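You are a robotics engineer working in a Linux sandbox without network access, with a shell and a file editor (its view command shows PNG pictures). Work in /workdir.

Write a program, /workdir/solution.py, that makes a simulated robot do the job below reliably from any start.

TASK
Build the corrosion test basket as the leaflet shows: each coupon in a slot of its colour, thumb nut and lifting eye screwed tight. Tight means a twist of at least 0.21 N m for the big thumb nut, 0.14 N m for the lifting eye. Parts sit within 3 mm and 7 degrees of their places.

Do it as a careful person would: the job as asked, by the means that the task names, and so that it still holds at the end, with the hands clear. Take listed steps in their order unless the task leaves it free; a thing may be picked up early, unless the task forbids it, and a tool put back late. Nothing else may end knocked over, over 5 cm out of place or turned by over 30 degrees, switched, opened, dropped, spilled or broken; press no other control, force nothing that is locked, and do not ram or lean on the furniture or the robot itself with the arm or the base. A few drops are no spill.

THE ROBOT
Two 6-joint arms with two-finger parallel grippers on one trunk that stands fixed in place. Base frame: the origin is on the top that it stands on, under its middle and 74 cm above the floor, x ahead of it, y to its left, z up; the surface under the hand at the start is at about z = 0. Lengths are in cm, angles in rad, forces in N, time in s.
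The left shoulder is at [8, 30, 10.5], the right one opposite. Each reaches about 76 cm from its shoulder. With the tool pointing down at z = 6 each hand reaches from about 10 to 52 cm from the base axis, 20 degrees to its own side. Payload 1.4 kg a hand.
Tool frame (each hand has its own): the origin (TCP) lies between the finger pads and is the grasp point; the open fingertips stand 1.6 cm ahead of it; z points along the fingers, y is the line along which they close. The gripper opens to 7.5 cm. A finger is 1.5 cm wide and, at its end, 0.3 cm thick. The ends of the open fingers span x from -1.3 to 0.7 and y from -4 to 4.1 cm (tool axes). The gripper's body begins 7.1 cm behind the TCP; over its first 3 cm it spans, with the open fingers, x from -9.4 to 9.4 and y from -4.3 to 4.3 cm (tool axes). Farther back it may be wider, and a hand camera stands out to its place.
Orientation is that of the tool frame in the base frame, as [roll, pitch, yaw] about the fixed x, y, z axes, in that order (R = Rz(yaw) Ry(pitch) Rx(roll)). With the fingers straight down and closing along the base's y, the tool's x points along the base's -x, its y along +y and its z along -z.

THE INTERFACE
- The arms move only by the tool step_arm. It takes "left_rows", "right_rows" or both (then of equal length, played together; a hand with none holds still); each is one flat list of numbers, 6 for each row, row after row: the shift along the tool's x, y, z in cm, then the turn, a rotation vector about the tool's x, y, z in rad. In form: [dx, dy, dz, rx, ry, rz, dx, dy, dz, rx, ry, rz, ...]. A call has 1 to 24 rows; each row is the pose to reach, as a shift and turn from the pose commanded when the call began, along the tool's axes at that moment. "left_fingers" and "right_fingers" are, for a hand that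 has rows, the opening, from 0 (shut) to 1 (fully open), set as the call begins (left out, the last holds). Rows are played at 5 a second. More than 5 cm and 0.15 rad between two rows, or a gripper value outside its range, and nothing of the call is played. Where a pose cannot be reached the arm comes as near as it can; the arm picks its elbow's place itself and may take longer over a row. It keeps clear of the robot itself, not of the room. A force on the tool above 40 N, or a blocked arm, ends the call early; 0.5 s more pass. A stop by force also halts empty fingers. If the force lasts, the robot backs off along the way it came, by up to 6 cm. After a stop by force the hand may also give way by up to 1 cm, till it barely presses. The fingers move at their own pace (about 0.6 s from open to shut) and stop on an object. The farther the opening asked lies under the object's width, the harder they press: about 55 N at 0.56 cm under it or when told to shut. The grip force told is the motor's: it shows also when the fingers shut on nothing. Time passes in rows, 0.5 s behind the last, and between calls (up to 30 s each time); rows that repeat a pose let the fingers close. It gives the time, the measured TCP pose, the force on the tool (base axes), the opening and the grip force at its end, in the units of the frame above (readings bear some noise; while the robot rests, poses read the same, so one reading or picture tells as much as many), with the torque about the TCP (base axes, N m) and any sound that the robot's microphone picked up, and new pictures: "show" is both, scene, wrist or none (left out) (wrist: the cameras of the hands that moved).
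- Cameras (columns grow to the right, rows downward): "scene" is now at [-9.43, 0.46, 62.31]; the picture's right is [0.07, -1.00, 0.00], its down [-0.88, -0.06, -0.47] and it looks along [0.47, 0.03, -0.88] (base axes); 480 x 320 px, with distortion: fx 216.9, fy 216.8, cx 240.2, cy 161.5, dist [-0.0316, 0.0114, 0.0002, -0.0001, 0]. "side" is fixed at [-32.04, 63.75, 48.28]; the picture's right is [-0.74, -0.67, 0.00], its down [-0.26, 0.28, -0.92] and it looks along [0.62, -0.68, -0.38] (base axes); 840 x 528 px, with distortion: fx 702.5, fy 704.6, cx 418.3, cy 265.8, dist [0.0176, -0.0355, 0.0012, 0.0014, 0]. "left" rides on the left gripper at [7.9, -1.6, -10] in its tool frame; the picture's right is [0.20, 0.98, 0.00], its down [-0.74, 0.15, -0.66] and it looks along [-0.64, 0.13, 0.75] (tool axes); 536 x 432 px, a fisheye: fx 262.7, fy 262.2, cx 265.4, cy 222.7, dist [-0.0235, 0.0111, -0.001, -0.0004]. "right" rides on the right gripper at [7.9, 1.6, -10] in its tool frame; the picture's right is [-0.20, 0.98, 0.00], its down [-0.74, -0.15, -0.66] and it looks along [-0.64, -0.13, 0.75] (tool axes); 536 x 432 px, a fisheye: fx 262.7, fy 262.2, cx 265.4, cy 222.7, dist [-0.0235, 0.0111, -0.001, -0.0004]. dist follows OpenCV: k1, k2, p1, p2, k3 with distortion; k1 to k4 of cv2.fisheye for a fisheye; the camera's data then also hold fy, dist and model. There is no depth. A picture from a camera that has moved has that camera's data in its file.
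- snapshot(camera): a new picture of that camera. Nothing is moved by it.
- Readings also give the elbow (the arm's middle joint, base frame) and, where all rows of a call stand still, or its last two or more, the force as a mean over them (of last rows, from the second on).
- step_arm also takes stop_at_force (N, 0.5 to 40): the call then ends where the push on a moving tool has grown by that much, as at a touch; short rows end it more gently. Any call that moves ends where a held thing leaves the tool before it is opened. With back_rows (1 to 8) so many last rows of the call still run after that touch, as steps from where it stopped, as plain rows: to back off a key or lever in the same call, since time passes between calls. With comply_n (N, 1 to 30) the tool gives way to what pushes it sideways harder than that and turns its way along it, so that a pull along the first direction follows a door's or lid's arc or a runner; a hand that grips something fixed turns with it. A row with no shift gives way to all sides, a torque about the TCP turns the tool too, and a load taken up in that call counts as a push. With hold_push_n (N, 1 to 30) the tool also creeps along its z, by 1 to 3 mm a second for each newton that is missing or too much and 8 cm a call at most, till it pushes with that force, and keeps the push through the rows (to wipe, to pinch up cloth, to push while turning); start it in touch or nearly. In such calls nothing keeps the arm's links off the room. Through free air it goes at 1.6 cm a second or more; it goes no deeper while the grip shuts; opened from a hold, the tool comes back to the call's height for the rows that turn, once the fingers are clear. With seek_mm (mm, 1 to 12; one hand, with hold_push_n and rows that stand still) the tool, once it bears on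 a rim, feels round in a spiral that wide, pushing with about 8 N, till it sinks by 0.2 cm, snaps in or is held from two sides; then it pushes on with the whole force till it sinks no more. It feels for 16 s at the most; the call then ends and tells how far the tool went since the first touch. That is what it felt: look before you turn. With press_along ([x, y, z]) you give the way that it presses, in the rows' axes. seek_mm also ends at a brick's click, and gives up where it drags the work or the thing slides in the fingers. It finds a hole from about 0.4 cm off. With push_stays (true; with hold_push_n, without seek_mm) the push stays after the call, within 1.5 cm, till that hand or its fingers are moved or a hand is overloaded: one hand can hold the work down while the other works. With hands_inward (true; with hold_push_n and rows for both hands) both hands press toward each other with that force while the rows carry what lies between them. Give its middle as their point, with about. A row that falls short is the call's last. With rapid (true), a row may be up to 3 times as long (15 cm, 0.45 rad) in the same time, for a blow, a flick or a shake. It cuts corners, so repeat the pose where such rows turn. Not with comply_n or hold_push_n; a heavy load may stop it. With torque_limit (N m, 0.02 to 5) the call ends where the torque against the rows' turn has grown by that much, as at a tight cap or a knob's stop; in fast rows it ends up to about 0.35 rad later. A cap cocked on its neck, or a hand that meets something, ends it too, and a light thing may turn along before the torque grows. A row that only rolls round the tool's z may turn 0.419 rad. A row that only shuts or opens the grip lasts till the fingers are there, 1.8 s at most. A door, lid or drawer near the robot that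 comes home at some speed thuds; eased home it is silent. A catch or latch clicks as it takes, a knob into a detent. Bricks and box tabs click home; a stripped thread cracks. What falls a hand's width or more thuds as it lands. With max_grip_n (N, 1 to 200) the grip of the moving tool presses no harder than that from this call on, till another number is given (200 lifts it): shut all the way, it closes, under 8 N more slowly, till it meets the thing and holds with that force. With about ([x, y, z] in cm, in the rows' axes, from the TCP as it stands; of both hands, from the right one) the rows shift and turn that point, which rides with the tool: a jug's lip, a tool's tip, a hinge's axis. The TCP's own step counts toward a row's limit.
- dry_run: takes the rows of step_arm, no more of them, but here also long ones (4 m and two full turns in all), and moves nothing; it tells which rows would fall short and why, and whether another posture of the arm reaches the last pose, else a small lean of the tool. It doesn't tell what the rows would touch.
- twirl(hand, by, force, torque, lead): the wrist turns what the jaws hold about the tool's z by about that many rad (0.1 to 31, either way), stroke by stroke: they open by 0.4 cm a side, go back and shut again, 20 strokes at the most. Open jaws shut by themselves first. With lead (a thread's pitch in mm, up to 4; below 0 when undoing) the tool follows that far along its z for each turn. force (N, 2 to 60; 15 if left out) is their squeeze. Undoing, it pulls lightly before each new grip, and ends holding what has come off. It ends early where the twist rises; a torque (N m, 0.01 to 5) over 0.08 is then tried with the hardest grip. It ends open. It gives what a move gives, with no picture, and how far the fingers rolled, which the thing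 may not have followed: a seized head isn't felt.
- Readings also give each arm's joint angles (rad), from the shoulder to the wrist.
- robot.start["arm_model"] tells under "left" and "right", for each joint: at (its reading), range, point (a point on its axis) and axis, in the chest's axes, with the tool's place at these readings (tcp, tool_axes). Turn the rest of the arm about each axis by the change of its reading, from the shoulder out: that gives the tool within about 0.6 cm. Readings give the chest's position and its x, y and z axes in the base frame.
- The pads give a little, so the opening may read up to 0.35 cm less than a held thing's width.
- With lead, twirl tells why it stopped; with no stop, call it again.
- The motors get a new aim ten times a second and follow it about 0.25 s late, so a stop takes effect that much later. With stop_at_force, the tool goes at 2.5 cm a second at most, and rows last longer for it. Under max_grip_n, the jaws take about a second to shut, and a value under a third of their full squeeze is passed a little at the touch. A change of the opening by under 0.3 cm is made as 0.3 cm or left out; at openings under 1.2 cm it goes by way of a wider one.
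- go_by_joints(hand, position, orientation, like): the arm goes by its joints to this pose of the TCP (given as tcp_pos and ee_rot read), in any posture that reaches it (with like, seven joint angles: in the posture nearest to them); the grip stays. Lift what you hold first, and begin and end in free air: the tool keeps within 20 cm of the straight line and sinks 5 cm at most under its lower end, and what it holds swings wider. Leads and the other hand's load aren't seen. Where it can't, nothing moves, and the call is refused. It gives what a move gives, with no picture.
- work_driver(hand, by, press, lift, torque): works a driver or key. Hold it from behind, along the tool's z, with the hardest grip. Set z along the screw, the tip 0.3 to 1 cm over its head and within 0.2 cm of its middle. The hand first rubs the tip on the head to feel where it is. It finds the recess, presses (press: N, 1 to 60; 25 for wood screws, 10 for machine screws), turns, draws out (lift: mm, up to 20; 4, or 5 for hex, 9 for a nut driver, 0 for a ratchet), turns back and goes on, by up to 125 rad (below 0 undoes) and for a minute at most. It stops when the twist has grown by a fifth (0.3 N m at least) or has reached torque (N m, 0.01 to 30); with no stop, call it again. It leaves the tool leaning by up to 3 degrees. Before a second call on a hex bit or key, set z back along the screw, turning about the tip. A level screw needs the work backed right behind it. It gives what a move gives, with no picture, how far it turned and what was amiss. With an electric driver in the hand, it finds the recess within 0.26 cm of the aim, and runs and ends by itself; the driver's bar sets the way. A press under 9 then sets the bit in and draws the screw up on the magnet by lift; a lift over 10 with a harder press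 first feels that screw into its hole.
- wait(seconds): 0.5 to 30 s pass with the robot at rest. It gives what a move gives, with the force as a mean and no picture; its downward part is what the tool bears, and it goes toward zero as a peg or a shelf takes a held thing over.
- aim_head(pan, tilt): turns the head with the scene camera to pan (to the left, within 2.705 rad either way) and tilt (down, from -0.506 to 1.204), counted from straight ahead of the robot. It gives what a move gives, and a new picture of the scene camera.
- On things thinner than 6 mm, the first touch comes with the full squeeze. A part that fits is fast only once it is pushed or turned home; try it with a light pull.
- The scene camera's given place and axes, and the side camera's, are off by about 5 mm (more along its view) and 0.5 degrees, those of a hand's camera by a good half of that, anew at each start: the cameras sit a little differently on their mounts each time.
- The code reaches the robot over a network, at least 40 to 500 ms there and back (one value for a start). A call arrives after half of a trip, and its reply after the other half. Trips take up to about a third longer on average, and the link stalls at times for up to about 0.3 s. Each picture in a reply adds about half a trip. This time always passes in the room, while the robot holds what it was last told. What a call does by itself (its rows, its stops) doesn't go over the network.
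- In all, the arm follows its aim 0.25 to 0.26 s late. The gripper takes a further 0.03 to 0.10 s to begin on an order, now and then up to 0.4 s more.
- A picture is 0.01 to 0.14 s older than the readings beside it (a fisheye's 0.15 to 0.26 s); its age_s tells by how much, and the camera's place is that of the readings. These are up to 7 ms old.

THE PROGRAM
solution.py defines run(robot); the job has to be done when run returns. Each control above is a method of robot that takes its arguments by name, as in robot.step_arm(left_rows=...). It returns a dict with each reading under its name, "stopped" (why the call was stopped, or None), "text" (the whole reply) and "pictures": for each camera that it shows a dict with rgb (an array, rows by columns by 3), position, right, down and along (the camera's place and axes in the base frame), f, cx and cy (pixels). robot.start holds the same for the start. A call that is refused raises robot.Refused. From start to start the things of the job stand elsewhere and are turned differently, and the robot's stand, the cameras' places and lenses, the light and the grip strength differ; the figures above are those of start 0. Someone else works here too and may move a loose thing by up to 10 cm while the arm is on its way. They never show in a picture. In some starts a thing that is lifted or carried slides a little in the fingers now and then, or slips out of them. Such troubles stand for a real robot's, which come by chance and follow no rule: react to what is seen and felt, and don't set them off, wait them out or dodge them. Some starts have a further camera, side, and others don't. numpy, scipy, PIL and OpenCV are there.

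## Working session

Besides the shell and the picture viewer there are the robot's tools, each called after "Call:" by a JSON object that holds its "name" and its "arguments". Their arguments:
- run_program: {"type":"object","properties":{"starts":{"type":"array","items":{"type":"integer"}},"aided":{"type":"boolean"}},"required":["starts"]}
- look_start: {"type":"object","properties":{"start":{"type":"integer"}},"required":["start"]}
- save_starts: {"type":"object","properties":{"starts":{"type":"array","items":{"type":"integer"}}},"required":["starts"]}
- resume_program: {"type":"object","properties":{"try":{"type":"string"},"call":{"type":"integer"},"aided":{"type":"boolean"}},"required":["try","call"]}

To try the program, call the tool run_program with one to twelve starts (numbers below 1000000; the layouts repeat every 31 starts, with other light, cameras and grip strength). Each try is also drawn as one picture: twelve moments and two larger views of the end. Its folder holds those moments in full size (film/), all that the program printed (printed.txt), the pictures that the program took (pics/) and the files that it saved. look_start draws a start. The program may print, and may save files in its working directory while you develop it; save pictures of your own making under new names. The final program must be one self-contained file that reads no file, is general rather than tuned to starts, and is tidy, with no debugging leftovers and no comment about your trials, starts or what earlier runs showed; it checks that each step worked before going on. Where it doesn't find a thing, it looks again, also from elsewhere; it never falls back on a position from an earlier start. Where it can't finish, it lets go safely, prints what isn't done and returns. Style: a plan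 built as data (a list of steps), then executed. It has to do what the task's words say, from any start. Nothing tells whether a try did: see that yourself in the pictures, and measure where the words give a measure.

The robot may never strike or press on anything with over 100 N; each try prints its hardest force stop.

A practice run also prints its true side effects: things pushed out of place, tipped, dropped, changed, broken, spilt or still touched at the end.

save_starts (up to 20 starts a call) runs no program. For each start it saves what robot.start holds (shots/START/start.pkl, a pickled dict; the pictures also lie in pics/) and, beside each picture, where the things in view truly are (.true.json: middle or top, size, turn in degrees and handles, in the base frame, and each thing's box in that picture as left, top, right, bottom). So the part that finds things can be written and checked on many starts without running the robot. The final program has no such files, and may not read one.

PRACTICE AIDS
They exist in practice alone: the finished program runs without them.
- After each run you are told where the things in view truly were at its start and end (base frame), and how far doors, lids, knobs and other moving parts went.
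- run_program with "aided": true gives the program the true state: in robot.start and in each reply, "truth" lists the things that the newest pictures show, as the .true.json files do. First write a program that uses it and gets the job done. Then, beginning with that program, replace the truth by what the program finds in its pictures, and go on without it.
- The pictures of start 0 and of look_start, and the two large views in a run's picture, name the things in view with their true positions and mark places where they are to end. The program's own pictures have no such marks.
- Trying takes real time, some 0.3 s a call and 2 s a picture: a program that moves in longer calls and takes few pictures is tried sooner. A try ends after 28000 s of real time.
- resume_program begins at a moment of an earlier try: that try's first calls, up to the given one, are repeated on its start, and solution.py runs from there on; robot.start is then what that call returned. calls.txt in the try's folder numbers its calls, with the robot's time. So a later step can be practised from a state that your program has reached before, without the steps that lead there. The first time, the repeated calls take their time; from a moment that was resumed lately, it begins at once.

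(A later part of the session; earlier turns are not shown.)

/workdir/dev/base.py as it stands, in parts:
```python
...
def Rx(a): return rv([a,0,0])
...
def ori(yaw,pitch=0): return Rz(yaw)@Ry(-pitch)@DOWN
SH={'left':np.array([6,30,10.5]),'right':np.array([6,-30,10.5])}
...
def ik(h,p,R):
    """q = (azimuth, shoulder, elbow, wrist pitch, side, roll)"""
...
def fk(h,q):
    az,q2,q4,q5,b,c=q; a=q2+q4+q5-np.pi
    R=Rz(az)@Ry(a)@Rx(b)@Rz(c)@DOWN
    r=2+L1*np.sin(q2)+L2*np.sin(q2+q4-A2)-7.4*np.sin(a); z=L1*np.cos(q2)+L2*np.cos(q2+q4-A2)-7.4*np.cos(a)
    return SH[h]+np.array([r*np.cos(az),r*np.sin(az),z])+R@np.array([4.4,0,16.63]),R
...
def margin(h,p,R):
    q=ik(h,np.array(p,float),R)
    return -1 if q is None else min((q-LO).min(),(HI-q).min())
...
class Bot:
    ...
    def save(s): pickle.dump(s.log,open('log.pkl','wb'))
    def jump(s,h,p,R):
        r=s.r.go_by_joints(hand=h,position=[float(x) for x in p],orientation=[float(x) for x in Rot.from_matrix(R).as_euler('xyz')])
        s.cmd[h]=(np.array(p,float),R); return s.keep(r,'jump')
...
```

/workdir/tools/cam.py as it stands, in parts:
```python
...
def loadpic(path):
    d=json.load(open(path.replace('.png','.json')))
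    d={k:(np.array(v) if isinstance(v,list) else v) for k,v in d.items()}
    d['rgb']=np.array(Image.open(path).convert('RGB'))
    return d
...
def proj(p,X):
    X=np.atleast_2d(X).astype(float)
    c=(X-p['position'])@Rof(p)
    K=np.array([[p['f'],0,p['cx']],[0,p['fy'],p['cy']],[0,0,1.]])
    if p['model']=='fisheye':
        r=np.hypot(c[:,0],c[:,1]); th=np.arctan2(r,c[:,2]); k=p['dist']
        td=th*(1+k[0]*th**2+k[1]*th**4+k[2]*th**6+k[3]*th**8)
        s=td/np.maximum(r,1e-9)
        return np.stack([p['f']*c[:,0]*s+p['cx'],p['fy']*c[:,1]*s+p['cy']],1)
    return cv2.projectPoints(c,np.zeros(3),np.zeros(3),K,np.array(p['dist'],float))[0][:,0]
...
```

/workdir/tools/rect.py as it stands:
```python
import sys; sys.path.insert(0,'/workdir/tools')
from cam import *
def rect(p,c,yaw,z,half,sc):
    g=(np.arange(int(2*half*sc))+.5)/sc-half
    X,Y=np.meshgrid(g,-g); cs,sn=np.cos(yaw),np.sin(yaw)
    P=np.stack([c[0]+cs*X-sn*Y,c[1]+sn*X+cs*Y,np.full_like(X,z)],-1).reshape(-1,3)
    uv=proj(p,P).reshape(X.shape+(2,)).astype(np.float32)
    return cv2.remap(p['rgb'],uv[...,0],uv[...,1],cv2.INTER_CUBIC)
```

View /workdir/scratch/a.png

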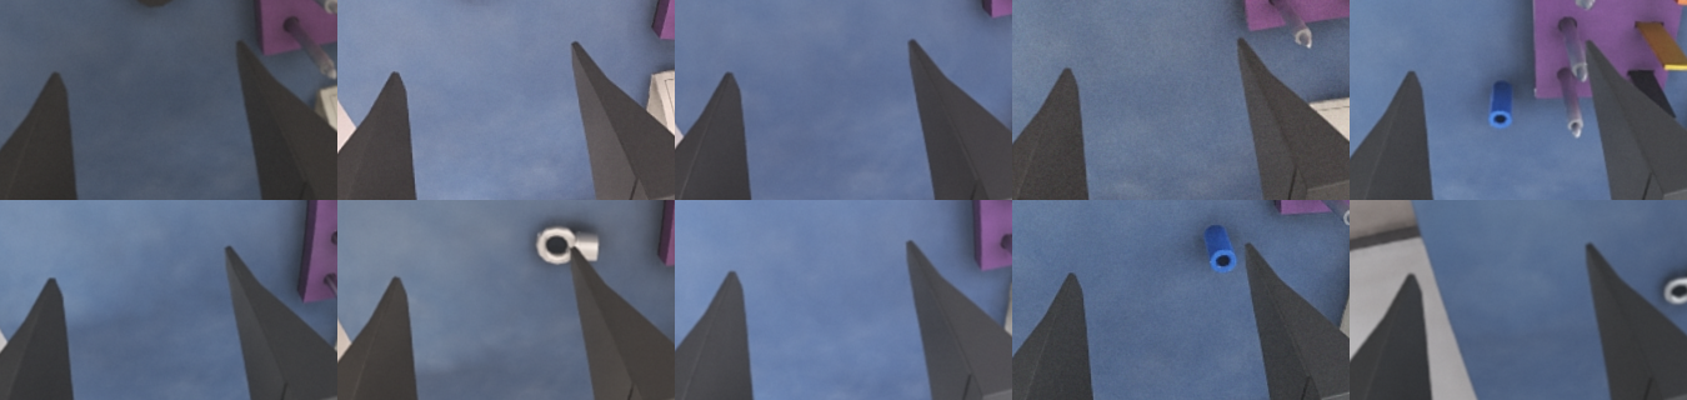

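View /workdir/scratch/m.png

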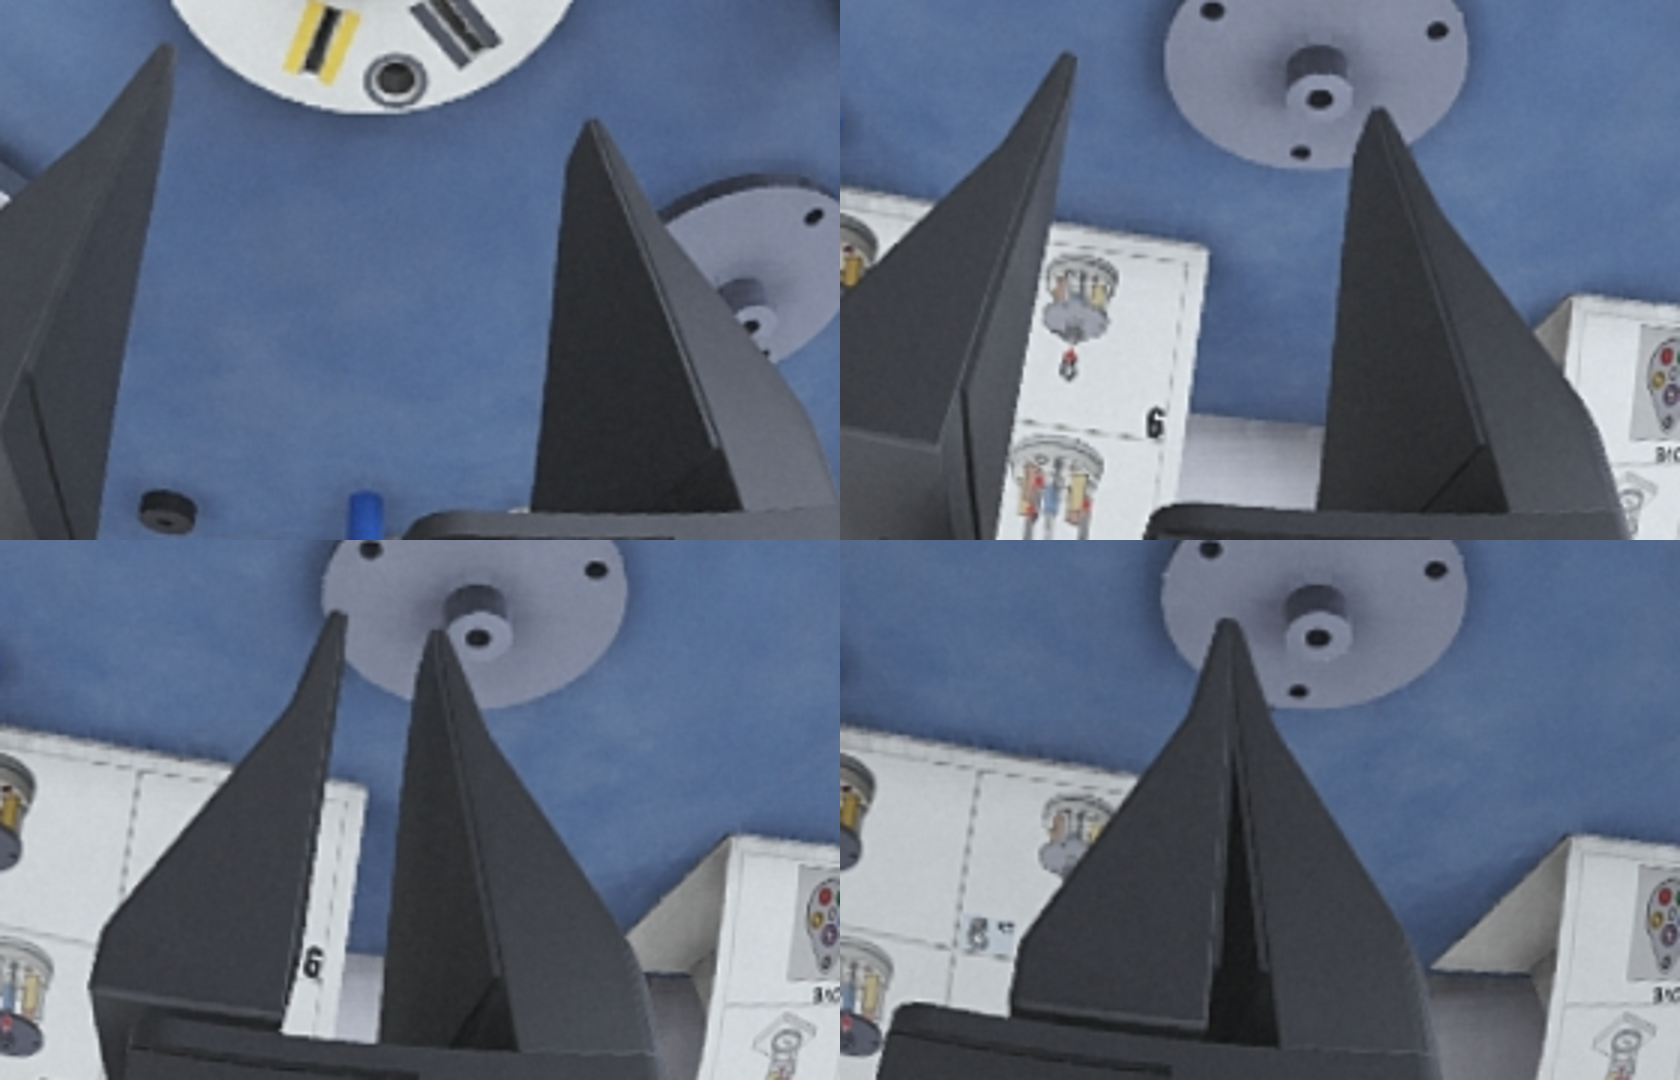

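```bash
cd /workdir; mkdir -p src; cat > src/a_geom.py <<'E'
import cv2
import numpy as np
from scipy.spatial.transform import Rotation

# ---------------------------------------------------------------- geometry
# Lengths are in cm, angles in rad; a pose is a 4 x 4 matrix.

PI = np.pi
DEG = PI / 180
UP = np.array([0.0, 0.0, 1.0])


def pose(xyz=(0, 0, 0), rotvec=(0, 0, 0)):
    T = np.eye(4)
    T[:3, :3] = cv2.Rodrigues(np.array(rotvec, float))[0]
    T[:3, 3] = xyz
    return T


def at(x, y, z=0.0, yaw=0.0):
    return pose((x, y, z), (0, 0, yaw))


def inv(T):
    out = np.eye(4)
    out[:3, :3] = T[:3, :3].T
    out[:3, 3] = -T[:3, :3].T @ T[:3, 3]
    return out


def apply(T, points):
    return np.asarray(points, float) @ T[:3, :3].T + T[:3, 3]


def twist(T):
    """Shift and rotation vector of a pose; the inverse of pose()."""
    return np.r_[T[:3, 3], Rotation.from_matrix(T[:3, :3]).as_rotvec()]


def moved(T, shift):
    return pose(shift) @ T


def between(A, B, share):
    step = twist(inv(A) @ B) * share
    return A @ pose(step[:3], step[3:])


def yaw_of(T):
    return np.arctan2(T[1, 0], T[0, 0])


def tilt_of(T):
    return np.arccos(np.clip(T[2, 2], -1, 1))


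def wrap(angle, period=2 * PI):
    return (angle + period / 2) % period - period / 2


def polar(radius, angle, z=0.0):
    return np.array([radius * np.cos(angle), radius * np.sin(angle), z])


def norm(v):
    return float(np.linalg.norm(v))


def tool(xyz, yaw, lean=0.0):
    """Tool pose with its camera looking toward yaw and its fingers leaning that way from straight down."""
    return at(*xyz, yaw) @ pose(rotvec=(0, PI - lean, 0))


E
cat > src/c_vision.py <<'E'
# ---------------------------------------------------------------- pictures

GREY, RED, BLUE = (1 / 3, 1 / 3, 1 / 3), (1, 0, 0), (0, 0, 1)


class View:
    """A picture with its lens and the camera's pose in the base frame."""

    def __init__(self, picture):
        self.rgb = np.asarray(picture["rgb"], np.float32)
        self.focal = np.array([picture["f"], picture.get("fy", picture["f"])])
        self.centre = np.array([picture["cx"], picture["cy"]])
        self.fisheye = picture.get("model") == "fisheye"
        self.k = np.array(picture.get("dist", [0] * 5), float)
        self.pose = np.eye(4)
        axes = np.stack([picture[name] for name in ("right", "down", "along")], 1)
        self.pose[:3, :3] = Rotation.from_matrix(axes).as_matrix()
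        self.pose[:3, 3] = picture["position"]

    def pixels(self, points):
        """Pixels of points given in the camera's axes."""
        xy, z, k = points[..., :2], points[..., 2], self.k
        r = np.maximum(np.linalg.norm(xy, axis=-1), 1e-9)
        if self.fisheye:
            a = np.arctan2(r, z)
            a2 = a * a
            bent = a * (1 + a2 * (k[0] + a2 * (k[1] + a2 * (k[2] + a2 * k[3]))))
        else:
            a = np.minimum(r / np.maximum(z, 1e-3), 3)
            bent = a * (1 + a * a * (k[0] + a * a * k[1]))
        return xy * (bent / r)[..., None] * self.focal + self.centre

    def project(self, points):
        return self.pixels(apply(inv(self.pose), points))

    def inside(self, uv, border=3):
        rows, cols = self.rgb.shape[:2]
        ok = (uv[..., 0] > border) & (uv[..., 0] < cols - 1 - border)
        ok &= (uv[..., 1] > border) & (uv[..., 1] < rows - 1 - border)
        if self.fisheye:
            ok &= np.linalg.norm(uv - self.centre, axis=-1) < 1.02 * self.focal[0] - border
        return ok

    def sample(self, uv):
        uv = uv.astype(np.float32)
        flat = uv if uv.ndim == 3 else uv[None]
        got = cv2.remap(self.rgb, flat[..., 0], flat[..., 1], cv2.INTER_CUBIC, borderMode=cv2.BORDER_REPLICATE)
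        return got if uv.ndim == 3 else got[0]


# An edge is a row: its point, its direction (the shape lies to the left, as the camera sees it),
# the colour mix in which the shape is the brighter side, and 1 where either side may be brighter.

def edge_rows(points, directions, mix):
    either = mix is None
    return np.c_[points, directions, np.tile([*(GREY if either else mix), either], (len(points), 1))]


def dark(mix):
    return tuple(-m for m in mix)


def ring(centre, radius, mix=None, count=24, span=(0, 2 * PI)):
    a = span[0] + (np.arange(count) + 0.5) / count * (span[1] - span[0])
    c, s, o = np.cos(a), np.sin(a), np.zeros(count)
    return edge_rows(np.asarray(centre) + radius * np.c_[c, s, o], np.c_[-s, c, o], mix)


def line(a, b, mix=None, count=6, trim=0.12):
    a, b = np.asarray(a, float), np.asarray(b, float)
    length = norm(b - a)
    along = np.linspace(trim, length - trim, count) if count > 1 else np.array([length / 2])
    way = (b - a) / length
    return edge_rows(a + along[:, None] * way, np.tile(way, (count, 1)), mix)


def flanks(eye, centre, radius, low, high, mix=None, count=8):
    """The two outlines of an upright cylinder seen from eye."""
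    to_eye = eye[:2] - centre[:2]
    if norm(to_eye) < 1.3 * radius:
        return np.zeros((0, 10))
    facing, half = np.arctan2(to_eye[1], to_eye[0]), np.arccos(radius / norm(to_eye))
    right, left = (np.r_[centre[:2], 0] + polar(radius, facing + s * half) for s in (1, -1))
    return np.r_[line(right + low * UP, right + high * UP, mix, count),
                 line(left + high * UP, left + low * UP, mix, count)]


def near_arc(eye, centre, radius, mix=None, count=16, share=0.9, far=False):
    """The part of a level circle that faces the eye (or faces away)."""
    to_eye = eye[:2] - np.asarray(centre)[:2]
    if norm(to_eye) < 1.15 * radius:
        return ring(centre, radius, mix, count) if far else np.zeros((0, 10))
    facing, half = np.arctan2(to_eye[1], to_eye[0]), np.arccos(radius / norm(to_eye))
    if far:
        facing, half = facing + PI, PI - half
    return ring(centre, radius, mix, count, (facing - share * half, facing + share * half))


def placed(T, edges):
    out = edges.copy()
    out[:, :3] = apply(T, edges[:, :3])
    out[:, 3:6] = edges[:, 3:6] @ T[:3, :3].T
    return out


# A solid is convex: rows (normal, offset) of the planes that bound it.

def prism(radius, low, high, x=0.0, y=0.0, sides=16):
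    normals = np.array([polar(1, 2 * PI * i / sides) for i in range(sides)])
    return np.r_[np.c_[normals, normals @ [x, y, 0] + radius], [[0, 0, 1, high], [0, 0, -1, -low]]]


def block(low, high):
    return np.r_[np.c_[np.eye(3), high], np.c_[-np.eye(3), -np.asarray(low, float)]]


def solid_at(T, solid):
    normals = solid[:, :3] @ T[:3, :3].T
    return np.c_[normals, solid[:, 3] + normals @ T[:3, 3]]


def hidden(eye, points, solids, margin):
    """Which points lie behind one of the solids, each grown by margin."""
    rays, out = points - eye, np.zeros(len(points), bool)
    for solid in solids:
        slope = rays @ solid[:, :3].T
        slope[np.abs(slope) < 1e-9] = 1e-9
        hit = (solid[:, 3] + margin - solid[:, :3] @ eye) / slope
        enter = np.where(slope < 0, hit, 0).max(1)
        leave = np.where(slope > 0, hit, 1).min(1)
        out |= np.maximum(enter, 0) < np.minimum(leave, 1)
    return out


SLOPE_KERNEL = np.array([[-0.03, -0.14, -0.33, -0.30, 0, 0.30, 0.33, 0.14, 0.03]], np.float32)


def find_edges(view, edges, reach):
    """Looks across each edge (in camera axes) for a step in the picture.

    Returns the edge's pixel, its outward normal, the step's offset along that normal, and the step's height."""
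    uv = view.pixels(edges[:, :3])
    along = view.pixels(edges[:, :3] + 0.01 * edges[:, 3:6]) - uv
    along /= np.maximum(np.linalg.norm(along, axis=1, keepdims=True), 1e-9)
    normal = np.c_[-along[:, 1], along[:, 0]]
    offsets = np.arange(-np.ceil(reach) - 2.5, np.ceil(reach) + 2.6, 0.5)
    across = uv[:, None] + offsets[:, None] * normal[:, None]
    colours = sum(view.sample(across + side * along[:, None]) for side in (-0.8, 0, 0.8)) / 3
    slopes = -cv2.filter2D(colours, -1, SLOPE_KERNEL, borderType=cv2.BORDER_REPLICATE)
    height = np.where(edges[:, 9:] > 0, np.sqrt((slopes ** 2).mean(2)), np.einsum("nkc,nc->nk", slopes, edges[:, 6:9]))
    left, middle, right = height[:, :-2], height[:, 1:-1], height[:, 2:]
    offsets = offsets[1:-1]
    merit = np.where((middle >= left) & (middle > right) & (np.abs(offsets) <= reach), np.maximum(middle, 0), 0)
    merit = np.sqrt(merit) * np.exp(-0.5 * (offsets / reach) ** 2)
    rows, best = np.arange(len(uv)), merit.argmax(1)
    a, b, c = left[rows, best], middle[rows, best], right[rows, best]
    offset = offsets[best] + 0.25 * np.clip((c - a) / np.maximum(2 * b - a - c, 1e-6), -1, 1)
    return uv, normal, offset, np.where((merit[rows, best] > 0) & view.inside(uv), b, 0)


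E
cat > dev/viz.py <<'E'
from PIL import Image
def overlay(view,edges_cam,box=None,sc=4,found=None):
    uv=view.pixels(edges_cam[:,:3])
    if box is None:
        lo=np.maximum(uv.min(0)-15,0).astype(int); hi=np.minimum(uv.max(0)+15,view.rgb.shape[1::-1]).astype(int); box=(*lo,*hi)
    im=view.rgb[box[1]:box[3],box[0]:box[2]].clip(0,255).astype(np.uint8)
    im=cv2.resize(im,None,fx=sc,fy=sc,interpolation=cv2.INTER_CUBIC)
    for i,p in enumerate(uv):
        q=(p-box[:2]+0.5)*sc-0.5
        cv2.circle(im,(int(q[0]*16),int(q[1]*16)),20,(0,255,0) if found is None or found[i] else (255,0,255),-1,cv2.LINE_AA,4)
    return im
def sheet(ims,path,cols=3,maxw=1700):
    h=max(i.shape[0] for i in ims); w=max(i.shape[1] for i in ims); cols=min(cols,len(ims))
    W=np.zeros((h*((len(ims)+cols-1)//cols),w*cols,3),np.uint8)
    for k,i in enumerate(ims): W[h*(k//cols):h*(k//cols)+i.shape[0],w*(k%cols):w*(k%cols)+i.shape[1]]=i
    s=min(1,maxw/W.shape[1],1300/W.shape[0])
    Image.fromarray(cv2.resize(W,None,fx=s,fy=s,interpolation=cv2.INTER_AREA)).save(path)
E
cat > dev/ba.py <<'E'
# bundle adjustment of part geometry over several pictures
import sys; sys.path.insert(0,'/workdir/tools')
for f in ('src/a_geom.py','src/c_vision.py','dev/viz.py'): exec(open('/workdir/'+f).read())
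from cam import loadpic
from scipy.optimize import least_squares
np.set_printoptions(precision=3,suppress=True,linewidth=150)
def ba(views,Ts,model,g0,free,reaches=(10,7,5,3,2,1.5),geo_from=3,solids=None,thr=6):
    g=dict(g0); Ts=list(Ts)
    for it,reach in enumerate(reaches):
        obs=[]
        for v,T in zip(views,Ts):
            eye=inv(T)[:3,3]; e0=model(g,eye); e=placed(T,e0)
            uv,n,off,h=find_edges(v,e,reach); ok=h>thr
            if solids: ok&=~hidden(eye,e0[:,:3],solids(g),-0.03)
            obs.append((eye,uv+n*off[:,None],n,ok))
        fr=free if it>=geo_from else []
        def res(x):
            gg=dict(g); gg.update(zip(fr,x[:len(fr)])); r=[]
            for k,(v,T,o) in enumerate(zip(views,Ts,obs)):
                d=x[len(fr)+6*k:][:6]; TT=T@pose(d[:3],d[3:])
                e=model(gg,o[0]) ; uv=v.pixels(apply(TT,e[:,:3]))
                r.append((((uv-o[1])*o[2]).sum(1))[o[3]]); r.append(d*[.2,.2,.2,5,5,5])
            return np.concatenate(r)
        s=least_squares(res,np.r_[[g[k] for k in fr],np.zeros(6*len(views))],loss='cauchy',f_scale=max(0.3,reach/4),max_nfev=12)
        g.update(zip(fr,s.x[:len(fr)]))
        Ts=[T@pose(s.x[len(fr)+6*k:][:3],s.x[len(fr)+6*k:][3:6]) for k,T in enumerate(Ts)]
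    print('median res',np.median(np.abs(s.fun)),{k:round(float(x),3) for k,x in g.items()})
    ims=[overlay(v,placed(T,model(g,o[0])),found=o[3]) for v,T,o in zip(views,Ts,obs)]
    return g,Ts,ims
E
cat > scratch/t1.py <<'E'
exec(open('/workdir/dev/ba.py').read())
def model(g,eye):
    z=g['z']; E=[ring((0,0,z),5.6,RED,60),near_arc(eye,(0,0,0),5.6,None,20)]
    for k in range(6):
        a,b,w=g['r0'],g['r1'],g['w']
        e=np.r_[line((a,-w,z),(b,-w,z),dark(BLUE)),line((b,w,z),(a,w,z),dark(BLUE)),line((b,-w,z),(b,-.3,z),dark(BLUE),1),line((b,.3,z),(b,w,z),dark(BLUE),1),line((a,w,z),(a,.3,z),dark(BLUE),1),line((a,-.3,z),(a,-w,z),dark(BLUE),1)]
        E.append(placed(at(0,0,0,k*PI/3),e))
    for a in (90,210,330): E.append(ring(polar(g['rr'],a*DEG,z),g['ring'],dark(GREY),16))
    E.append(ring(polar(g['rp'],270*DEG,z),g['red'],dark(BLUE),16))
    E.append(ring((0,0,3.6),g['bore'],dark(GREY),12))
    E.append(ring((0,0,3.6),g['hub'],GREY,16))
    return np.concatenate(E)
V=[View(loadpic(f'/workdir/runs/005_start3/pics/{f}_left.png')) for f in ('008','011','013')]
Ts=[inv(v.pose)@at(20.8+dx,18.8+dy,0,-108*DEG) for v,(dx,dy) in zip(V,[(0,-.3),(0.3,-1),(0,0)])]
g,Ts,ims=ba(V,Ts,model,dict(z=1.6,r0=2.46,r1=4.74,w=.72,rr=4.6,ring=.9,rp=4.2,red=.75,bore=.45,hub=1.2),['z','r0','r1','w','rr','ring','rp','red','bore','hub'],solids=lambda g:[prism(1.2,1.6,3.6)])
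for v,T in zip(V,Ts): print(twist(v.pose@T@inv(at(0,0,0,-108*DEG)))*[1,1,1,57.3,57.3,57.3])
sheet(ims,'/workdir/scratch/a.png')
E
python3 scratch/t1.py
```

```text
median res 0.08445088078122436 {'z': 1.838, 'r0': 2.454, 'r1': 4.747, 'w': 0.716, 'rr': 4.598, 'ring': 0.883, 'rp': 4.203, 'red': 0.735, 'bore': 0.447, 'hub': 1.187}
[20.904 18.463 -0.153 -0.774 -1.332 -1.319]
[21.123 17.924  0.14  -1.268 -1.267 -1.084]
[21.31  18.297  0.45  -0.691 -1.709 -0.295]
```

View /workdir/scratch/a.png

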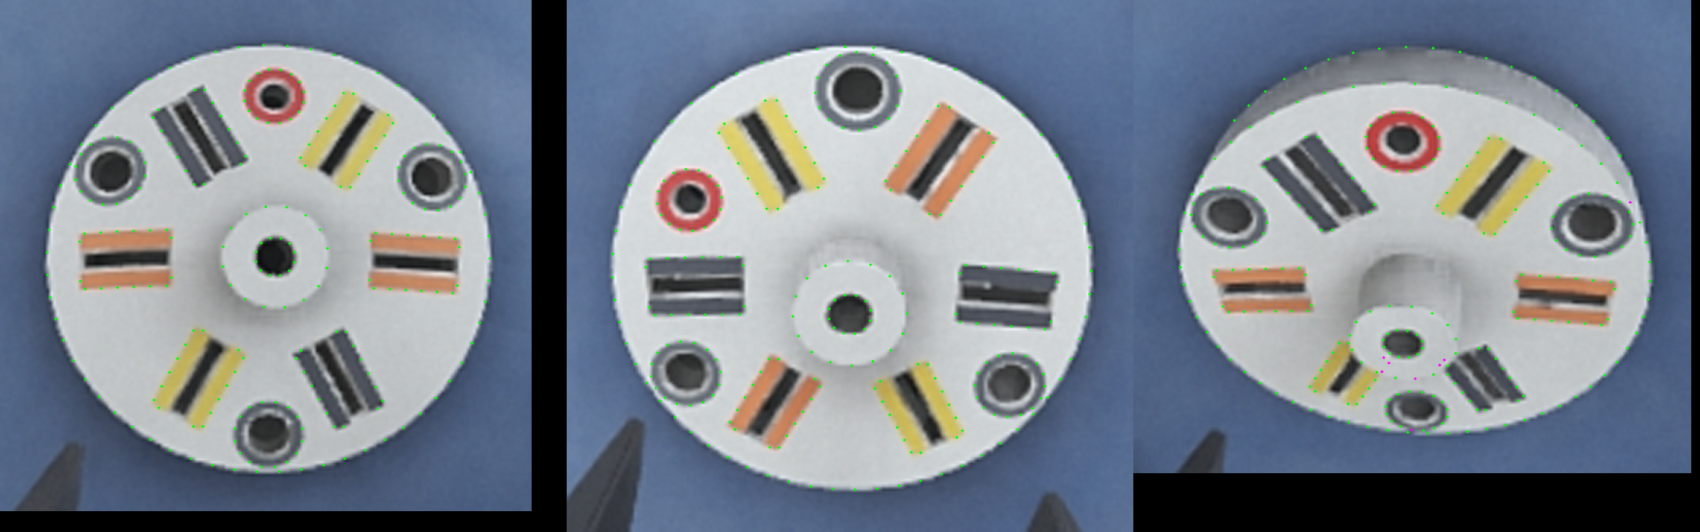

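```bash
cd /workdir; cat > scratch/t2.py <<'E'
exec(open('/workdir/dev/ba.py').read())
P='/workdir/runs/005_start3/pics/'
out=[]
def foot(g,eye):
    z=g['z']; pin=polar(4.2,g['pa'])
    return np.r_[ring((0,0,z),g['R'],RED,60),near_arc(eye,(0,0,0),6,None,20),flanks(eye,np.zeros(3),g['r'],z+.3,10.5,None,16),flanks(eye,np.zeros(3),g['rt'],11.8,14.6,None,8),
      flanks(eye,pin,g['pr'],z,g['pz'],dark(BLUE),4),near_arc(eye,pin+UP*g['pz'],g['pr'],dark(BLUE),3,.5,far=True),near_arc(eye,pin+UP*z,g['pr'],dark(BLUE),3,.5),near_arc(eye,(0,0,14.8),.35,None,3,.5,far=True)]
V=[View(loadpic(P+f'{f}_left.png')) for f in ('016','018')]
Ts=[inv(v.pose)@at(25.1+dx,-2+dy,0,87*DEG) for v,(dx,dy) in zip(V,[(0.4,-.5),(0.5,-.5)])]
g,Ts,ims=ba(V,Ts,foot,dict(z=1.2,R=6,r=.4,rt=.4,pa=-PI/2,pr=.25,pz=2.4),['z','r','rt','pr','pz'],solids=lambda g:[prism(.4,1.6,14.8)])
for v,T in zip(V,Ts): print(twist(v.pose@T@inv(at(0,0,0,87*DEG)))*[1,1,1,57.3,57.3,57.3])
out+=ims
def keeper(g,eye):
    z=g['z']; E=[ring((0,0,z),5.6,None,60),near_arc(eye,(0,0,0),5.6,None,20),ring((0,0,2.4),g['bore'],dark(GREY),12),ring((0,0,2.4),g['hub'],GREY,16)]
    for a in (90,210,330): E.append(ring(polar(g['rr'],a*DEG,z),g['hole'],dark(GREY),12))
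    return np.concatenate(E)
V=[View(loadpic(P+'004_left.png')),View(loadpic('/workdir/runs/006_start3/pics/119_left.png')),View(loadpic('/workdir/runs/006_start3/pics/005_left.png'))][:2]
Ts=[inv(v.pose)@at(40.1,25,0,38*DEG) for v in V]
g,Ts,ims=ba(V,Ts,keeper,dict(z=.6,bore=.45,hub=1.2,rr=4.6,hole=.38),['z','bore','hub','rr','hole'],solids=lambda g:[prism(1.2,.6,2.4)])
for v,T in zip(V,Ts): print(twist(v.pose@T@inv(at(0,0,0,38*DEG)))*[1,1,1,57.3,57.3,57.3])
out+=ims
sheet(out,'/workdir/scratch/a.png',4)
from rect import rect
ims=[]
for f,z in (('029_right',1.8),('034_right',1.8)):
    p=loadpic(P+f+'.png'); im=rect(p,(30.6,-19.2),4*DEG,z,16,25).copy()
    for k in range(0,800,50):
        im[k,::6]=255; im[::6,k]=255
    ims.append(im[200:600])
sheet(ims,'/workdir/scratch/m.png',2)
E
python3 scratch/t2.py
```

```text
median res 0.13689861408459864 {'z': 1.268, 'R': 6.0, 'r': 0.411, 'rt': 0.872, 'pa': -1.571, 'pr': 0.279, 'pz': 2.743}
[25.4   -3.347  0.833 -2.586 -1.672 -0.879]
[25.722 -3.237  1.177 -2.715 -1.85   0.015]
median res 0.10277507875439765 {'z': 0.801, 'bore': 0.453, 'hub': 1.181, 'rr': 4.6, 'hole': 0.396}
[40.26  25.004 -0.134  0.219 -1.582 -1.205]
[40.869 24.871  0.384 -0.036 -1.798 -0.503]
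```

View /workdir/scratch/a.png

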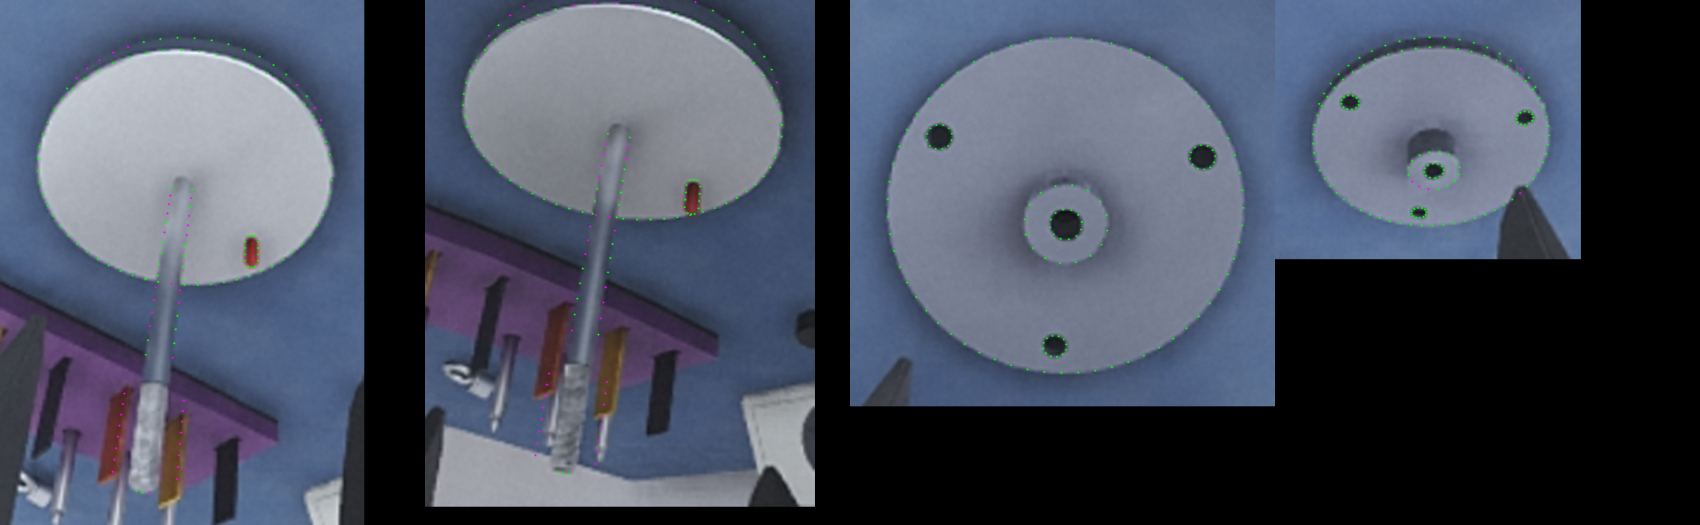

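View /workdir/scratch/m.png

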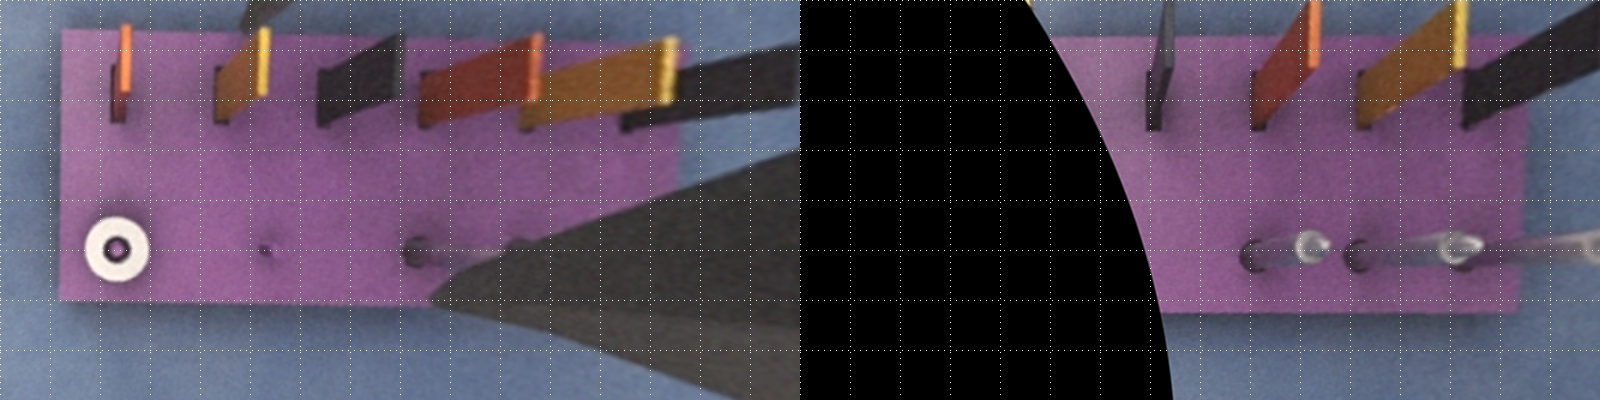

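```bash
cd /workdir; cat > dev/e3.py <<'E'
def run(robot):
    b=Bot(robot)
    D=np.radians
    rng=np.random.default_rng(1)
    tr={t['name']:t for t in robot.start['truth']} if isinstance(robot.start['truth'],list) else {t['name']:t for t in robot.start['truth']['things']}
    C=np.array(tr['slotted carrier']['centre']); F=np.array(tr['basket foot']['centre'])
    for h,y in (('left',30),('right',-30)): b.jump(h,[30,y,20],ori(0,D(20)))
    for h in ('left','right'):
        s=1 if h=='right' else -1
        cam=np.array([7.9,1.6*s,-10]); n=0
        home=b.cmd[h]
        for it in range(200000):
            az=np.arctan2(*(C-SH[h])[1::-1])
            R=ori(az+rng.uniform(-1.7,1.7),rng.uniform(-0.3,0.8))@Rx(rng.uniform(-.3,.3))
            d=np.array([rng.uniform(-.5,0.05),rng.uniform(-.4,.4),0.95])
            p=C-R@(cam+d*rng.uniform(18,30))
            if margin(h,p,R)<0.08 or p[2]<12: continue
            q0,q1=ik(h,*b.cmd[h]),ik(h,p,R)
            path=[fk(h,q0+(q1-q0)*k/10) for k in range(11)]
            if any(pp[2]<11.5 or (np.hypot(*(pp-F)[:2])<13 and pp[2]<18) or np.hypot(*pp[:2])<13 or np.hypot(*(pp+RR@cam)[:2])<12 or np.hypot(*(pp+RR@[-8,0,-9])[:2])<13 for pp,RR in path): continue
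            b.line(h,p,R,joint=True,hold=2,step=4.5,turn=0.14,show='wrist',tag='cal '+h); n+=1
            if n>=(26 if h=='left' else 14): break
        b.line(h,b.cmd[h][0]+[0,0,0],b.cmd[h][1]); b.line(h,*home,joint=True)
    print(str(robot.start['truth'])[:400])
    b.save()
E
cat dev/base.py dev/e3.py > solution.py
```

```text
(no output)
```

Call:
{"name": "run_program", "arguments": {"starts": [11,30], "aided": true}}

```text
start 11: the program ran to its end; ended at 131 s after 49 calls; force stops 0; side effects: none; picture: runs/007_start11/film.png
truly, at the start (base frame, cm): basket foot middle [36.6, 0.0, 7.4], turned 110.0 degrees; slotted carrier middle [18.5, 9.8, 1.8], turned 75.0 degrees; keeper disc middle [40.7, 25.2, 1.2], turned -149.0 degrees; copper coupon middle [26.4, -13.8, 3.9], turned -93.0 degrees; brass coupon middle [43.2, -14.6, 3.9], turned -93.0 degrees; steel coupon middle [34.8, -14.2, 3.9], turned -93.0 degrees; copper coupon middle [39.0, -14.4, 3.9], turned -93.0 degrees; brass coupon middle [30.6, -14.0, 3.9], turned -93.0 degrees; steel coupon middle [47.4, -14.8, 3.9], turned -93.0 degrees; guard rod middle [38.7, -20.6, 4.5], turned -93.0 degrees; guard rod middle [42.9, -20.8, 4.5], turned -93.0 degrees; guard rod middle [47.1, -21.0, 4.5], turned -93.0 degrees; spacer sleeve middle [14.2, -10.5, 2.0], turned 99.0 degrees; thick washer middle [26.1, -20.0, 3.1], turned -93.0 degrees; big thumb nut middle [21.1, -7.9, 0.7], turned 2.0 degrees; lifting eye middle [13.5, -21.5, 0.8], turned 97.0 degrees
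truly, at the end (base frame, cm): basket foot middle [36.6, 0.0, 7.4], turned 110.0 degrees; slotted carrier middle [18.5, 9.8, 1.8], turned 75.0 degrees; keeper disc middle [40.7, 25.2, 1.2], turned -149.0 degrees; copper coupon middle [26.4, -13.8, 3.9], turned -93.0 degrees; brass coupon middle [43.2, -14.6, 3.9], turned -93.0 degrees; steel coupon middle [34.8, -14.2, 3.9], turned -93.0 degrees; copper coupon middle [39.0, -14.4, 3.9], turned -93.0 degrees; brass coupon middle [30.6, -14.0, 3.9], turned -93.0 degrees; steel coupon middle [47.4, -14.8, 3.9], turned -93.0 degrees; guard rod middle [38.7, -20.6, 4.5], turned -93.0 degrees; guard rod middle [42.9, -20.8, 4.5], turned -93.0 degrees; guard rod middle [47.1, -21.0, 4.5], turned -93.0 degrees; spacer sleeve middle [14.2, -10.5, 2.0], turned 99.0 degrees; thick washer middle [26.1, -20.0, 3.1], turned -93.0 degrees; big thumb nut middle [21.1, -7.9, 0.7], turned 2.0 degrees; lifting eye middle [13.5, -21.5, 0.8], turned 97.0 degrees
[{'name': 'basket foot', 'centre': [36.6, 0.0, 7.4], 'size': [12.0, 12.0, 14.8], 'yaw': 110.0, 'tilt': 0, 'foot_top_z': [0.0, 14.8]}, {'name': 'slotted carrier', 'centre': [18.5, 9.8, 1.8], 'size': [11.2, 11.2, 3.6], 'yaw': 75.0, 'tilt': 0, 'foot_top_z': [0.0, 3.6]}, {'name': 'keeper disc', 'centre': [40.7, 25.2, 1.2], 'size': [11.2, 11.2, 2.4], 'yaw': -149.0, 'tilt': 0, 'foot_top_z': [0.0, 2.4]},

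start 30: the program ran to its end; ended at 153 s after 49 calls; force stops 0; side effects: none; picture: runs/007_start30/film.png
truly, at the start (base frame, cm): basket foot middle [37.6, 9.8, 7.4], turned 114.0 degrees; slotted carrier middle [16.7, 10.8, 1.8], turned -127.0 degrees; keeper disc middle [39.5, 37.3, 1.2], turned 180.0 degrees; copper coupon middle [24.3, -7.5, 3.9], turned -90.0 degrees; brass coupon middle [41.1, -7.5, 3.9], turned -90.0 degrees; steel coupon middle [32.7, -7.5, 3.9], turned -90.0 degrees; copper coupon middle [36.9, -7.5, 3.9], turned -90.0 degrees; brass coupon middle [28.5, -7.5, 3.9], turned -90.0 degrees; steel coupon middle [45.3, -7.5, 3.9], turned -90.0 degrees; guard rod middle [36.9, -13.7, 4.5], turned -90.0 degrees; guard rod middle [41.1, -13.7, 4.5], turned -90.0 degrees; guard rod middle [45.3, -13.7, 4.5], turned -90.0 degrees; spacer sleeve middle [53.2, -12.8, 2.0], turned 25.0 degrees; thick washer middle [24.3, -13.7, 3.1], turned -90.0 degrees; big thumb nut middle [35.6, -22.1, 0.7], turned -179.0 degrees; lifting eye middle [41.0, -1.4, 0.8], turned -77.0 degrees
truly, at the end (base frame, cm): basket foot middle [37.6, 9.8, 7.4], turned 114.0 degrees; slotted carrier middle [16.7, 10.8, 1.8], turned -127.0 degrees; keeper disc middle [39.5, 37.3, 1.2], turned 180.0 degrees; copper coupon middle [24.3, -7.5, 3.9], turned -90.0 degrees; brass coupon middle [41.1, -7.5, 3.9], turned -90.0 degrees; steel coupon middle [32.7, -7.5, 3.9], turned -90.0 degrees; copper coupon middle [36.9, -7.5, 3.9], turned -90.0 degrees; brass coupon middle [28.5, -7.5, 3.9], turned -90.0 degrees; steel coupon middle [45.3, -7.5, 3.9], turned -90.0 degrees; guard rod middle [36.9, -13.7, 4.5], turned -90.0 degrees; guard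 rod middle [41.1, -13.7, 4.5], turned -90.0 degrees; guard rod middle [45.3, -13.7, 4.5], turned -90.0 degrees; spacer sleeve middle [53.2, -12.8, 2.0], turned 25.0 degrees; thick washer middle [24.3, -13.7, 3.1], turned -90.0 degrees; big thumb nut middle [35.6, -22.1, 0.7], turned -179.0 degrees; lifting eye middle [41.0, -1.4, 0.8], turned -77.0 degrees
[{'name': 'basket foot', 'centre': [37.6, 9.8, 7.4], 'size': [12.0, 12.0, 14.8], 'yaw': 114.0, 'tilt': 0, 'foot_top_z': [0.0, 14.8]}, {'name': 'slotted carrier', 'centre': [16.7, 10.8, 1.8], 'size': [11.2, 11.2, 3.6], 'yaw': -127.0, 'tilt': 0, 'foot_top_z': [0.0, 3.6]}, {'name': 'keeper disc', 'centre': [39.5, 37.3, 1.2], 'size': [11.2, 11.2, 2.4], 'yaw': 180.0, 'tilt': 0, 'foot_top_z': [0.0, 2.4]
```

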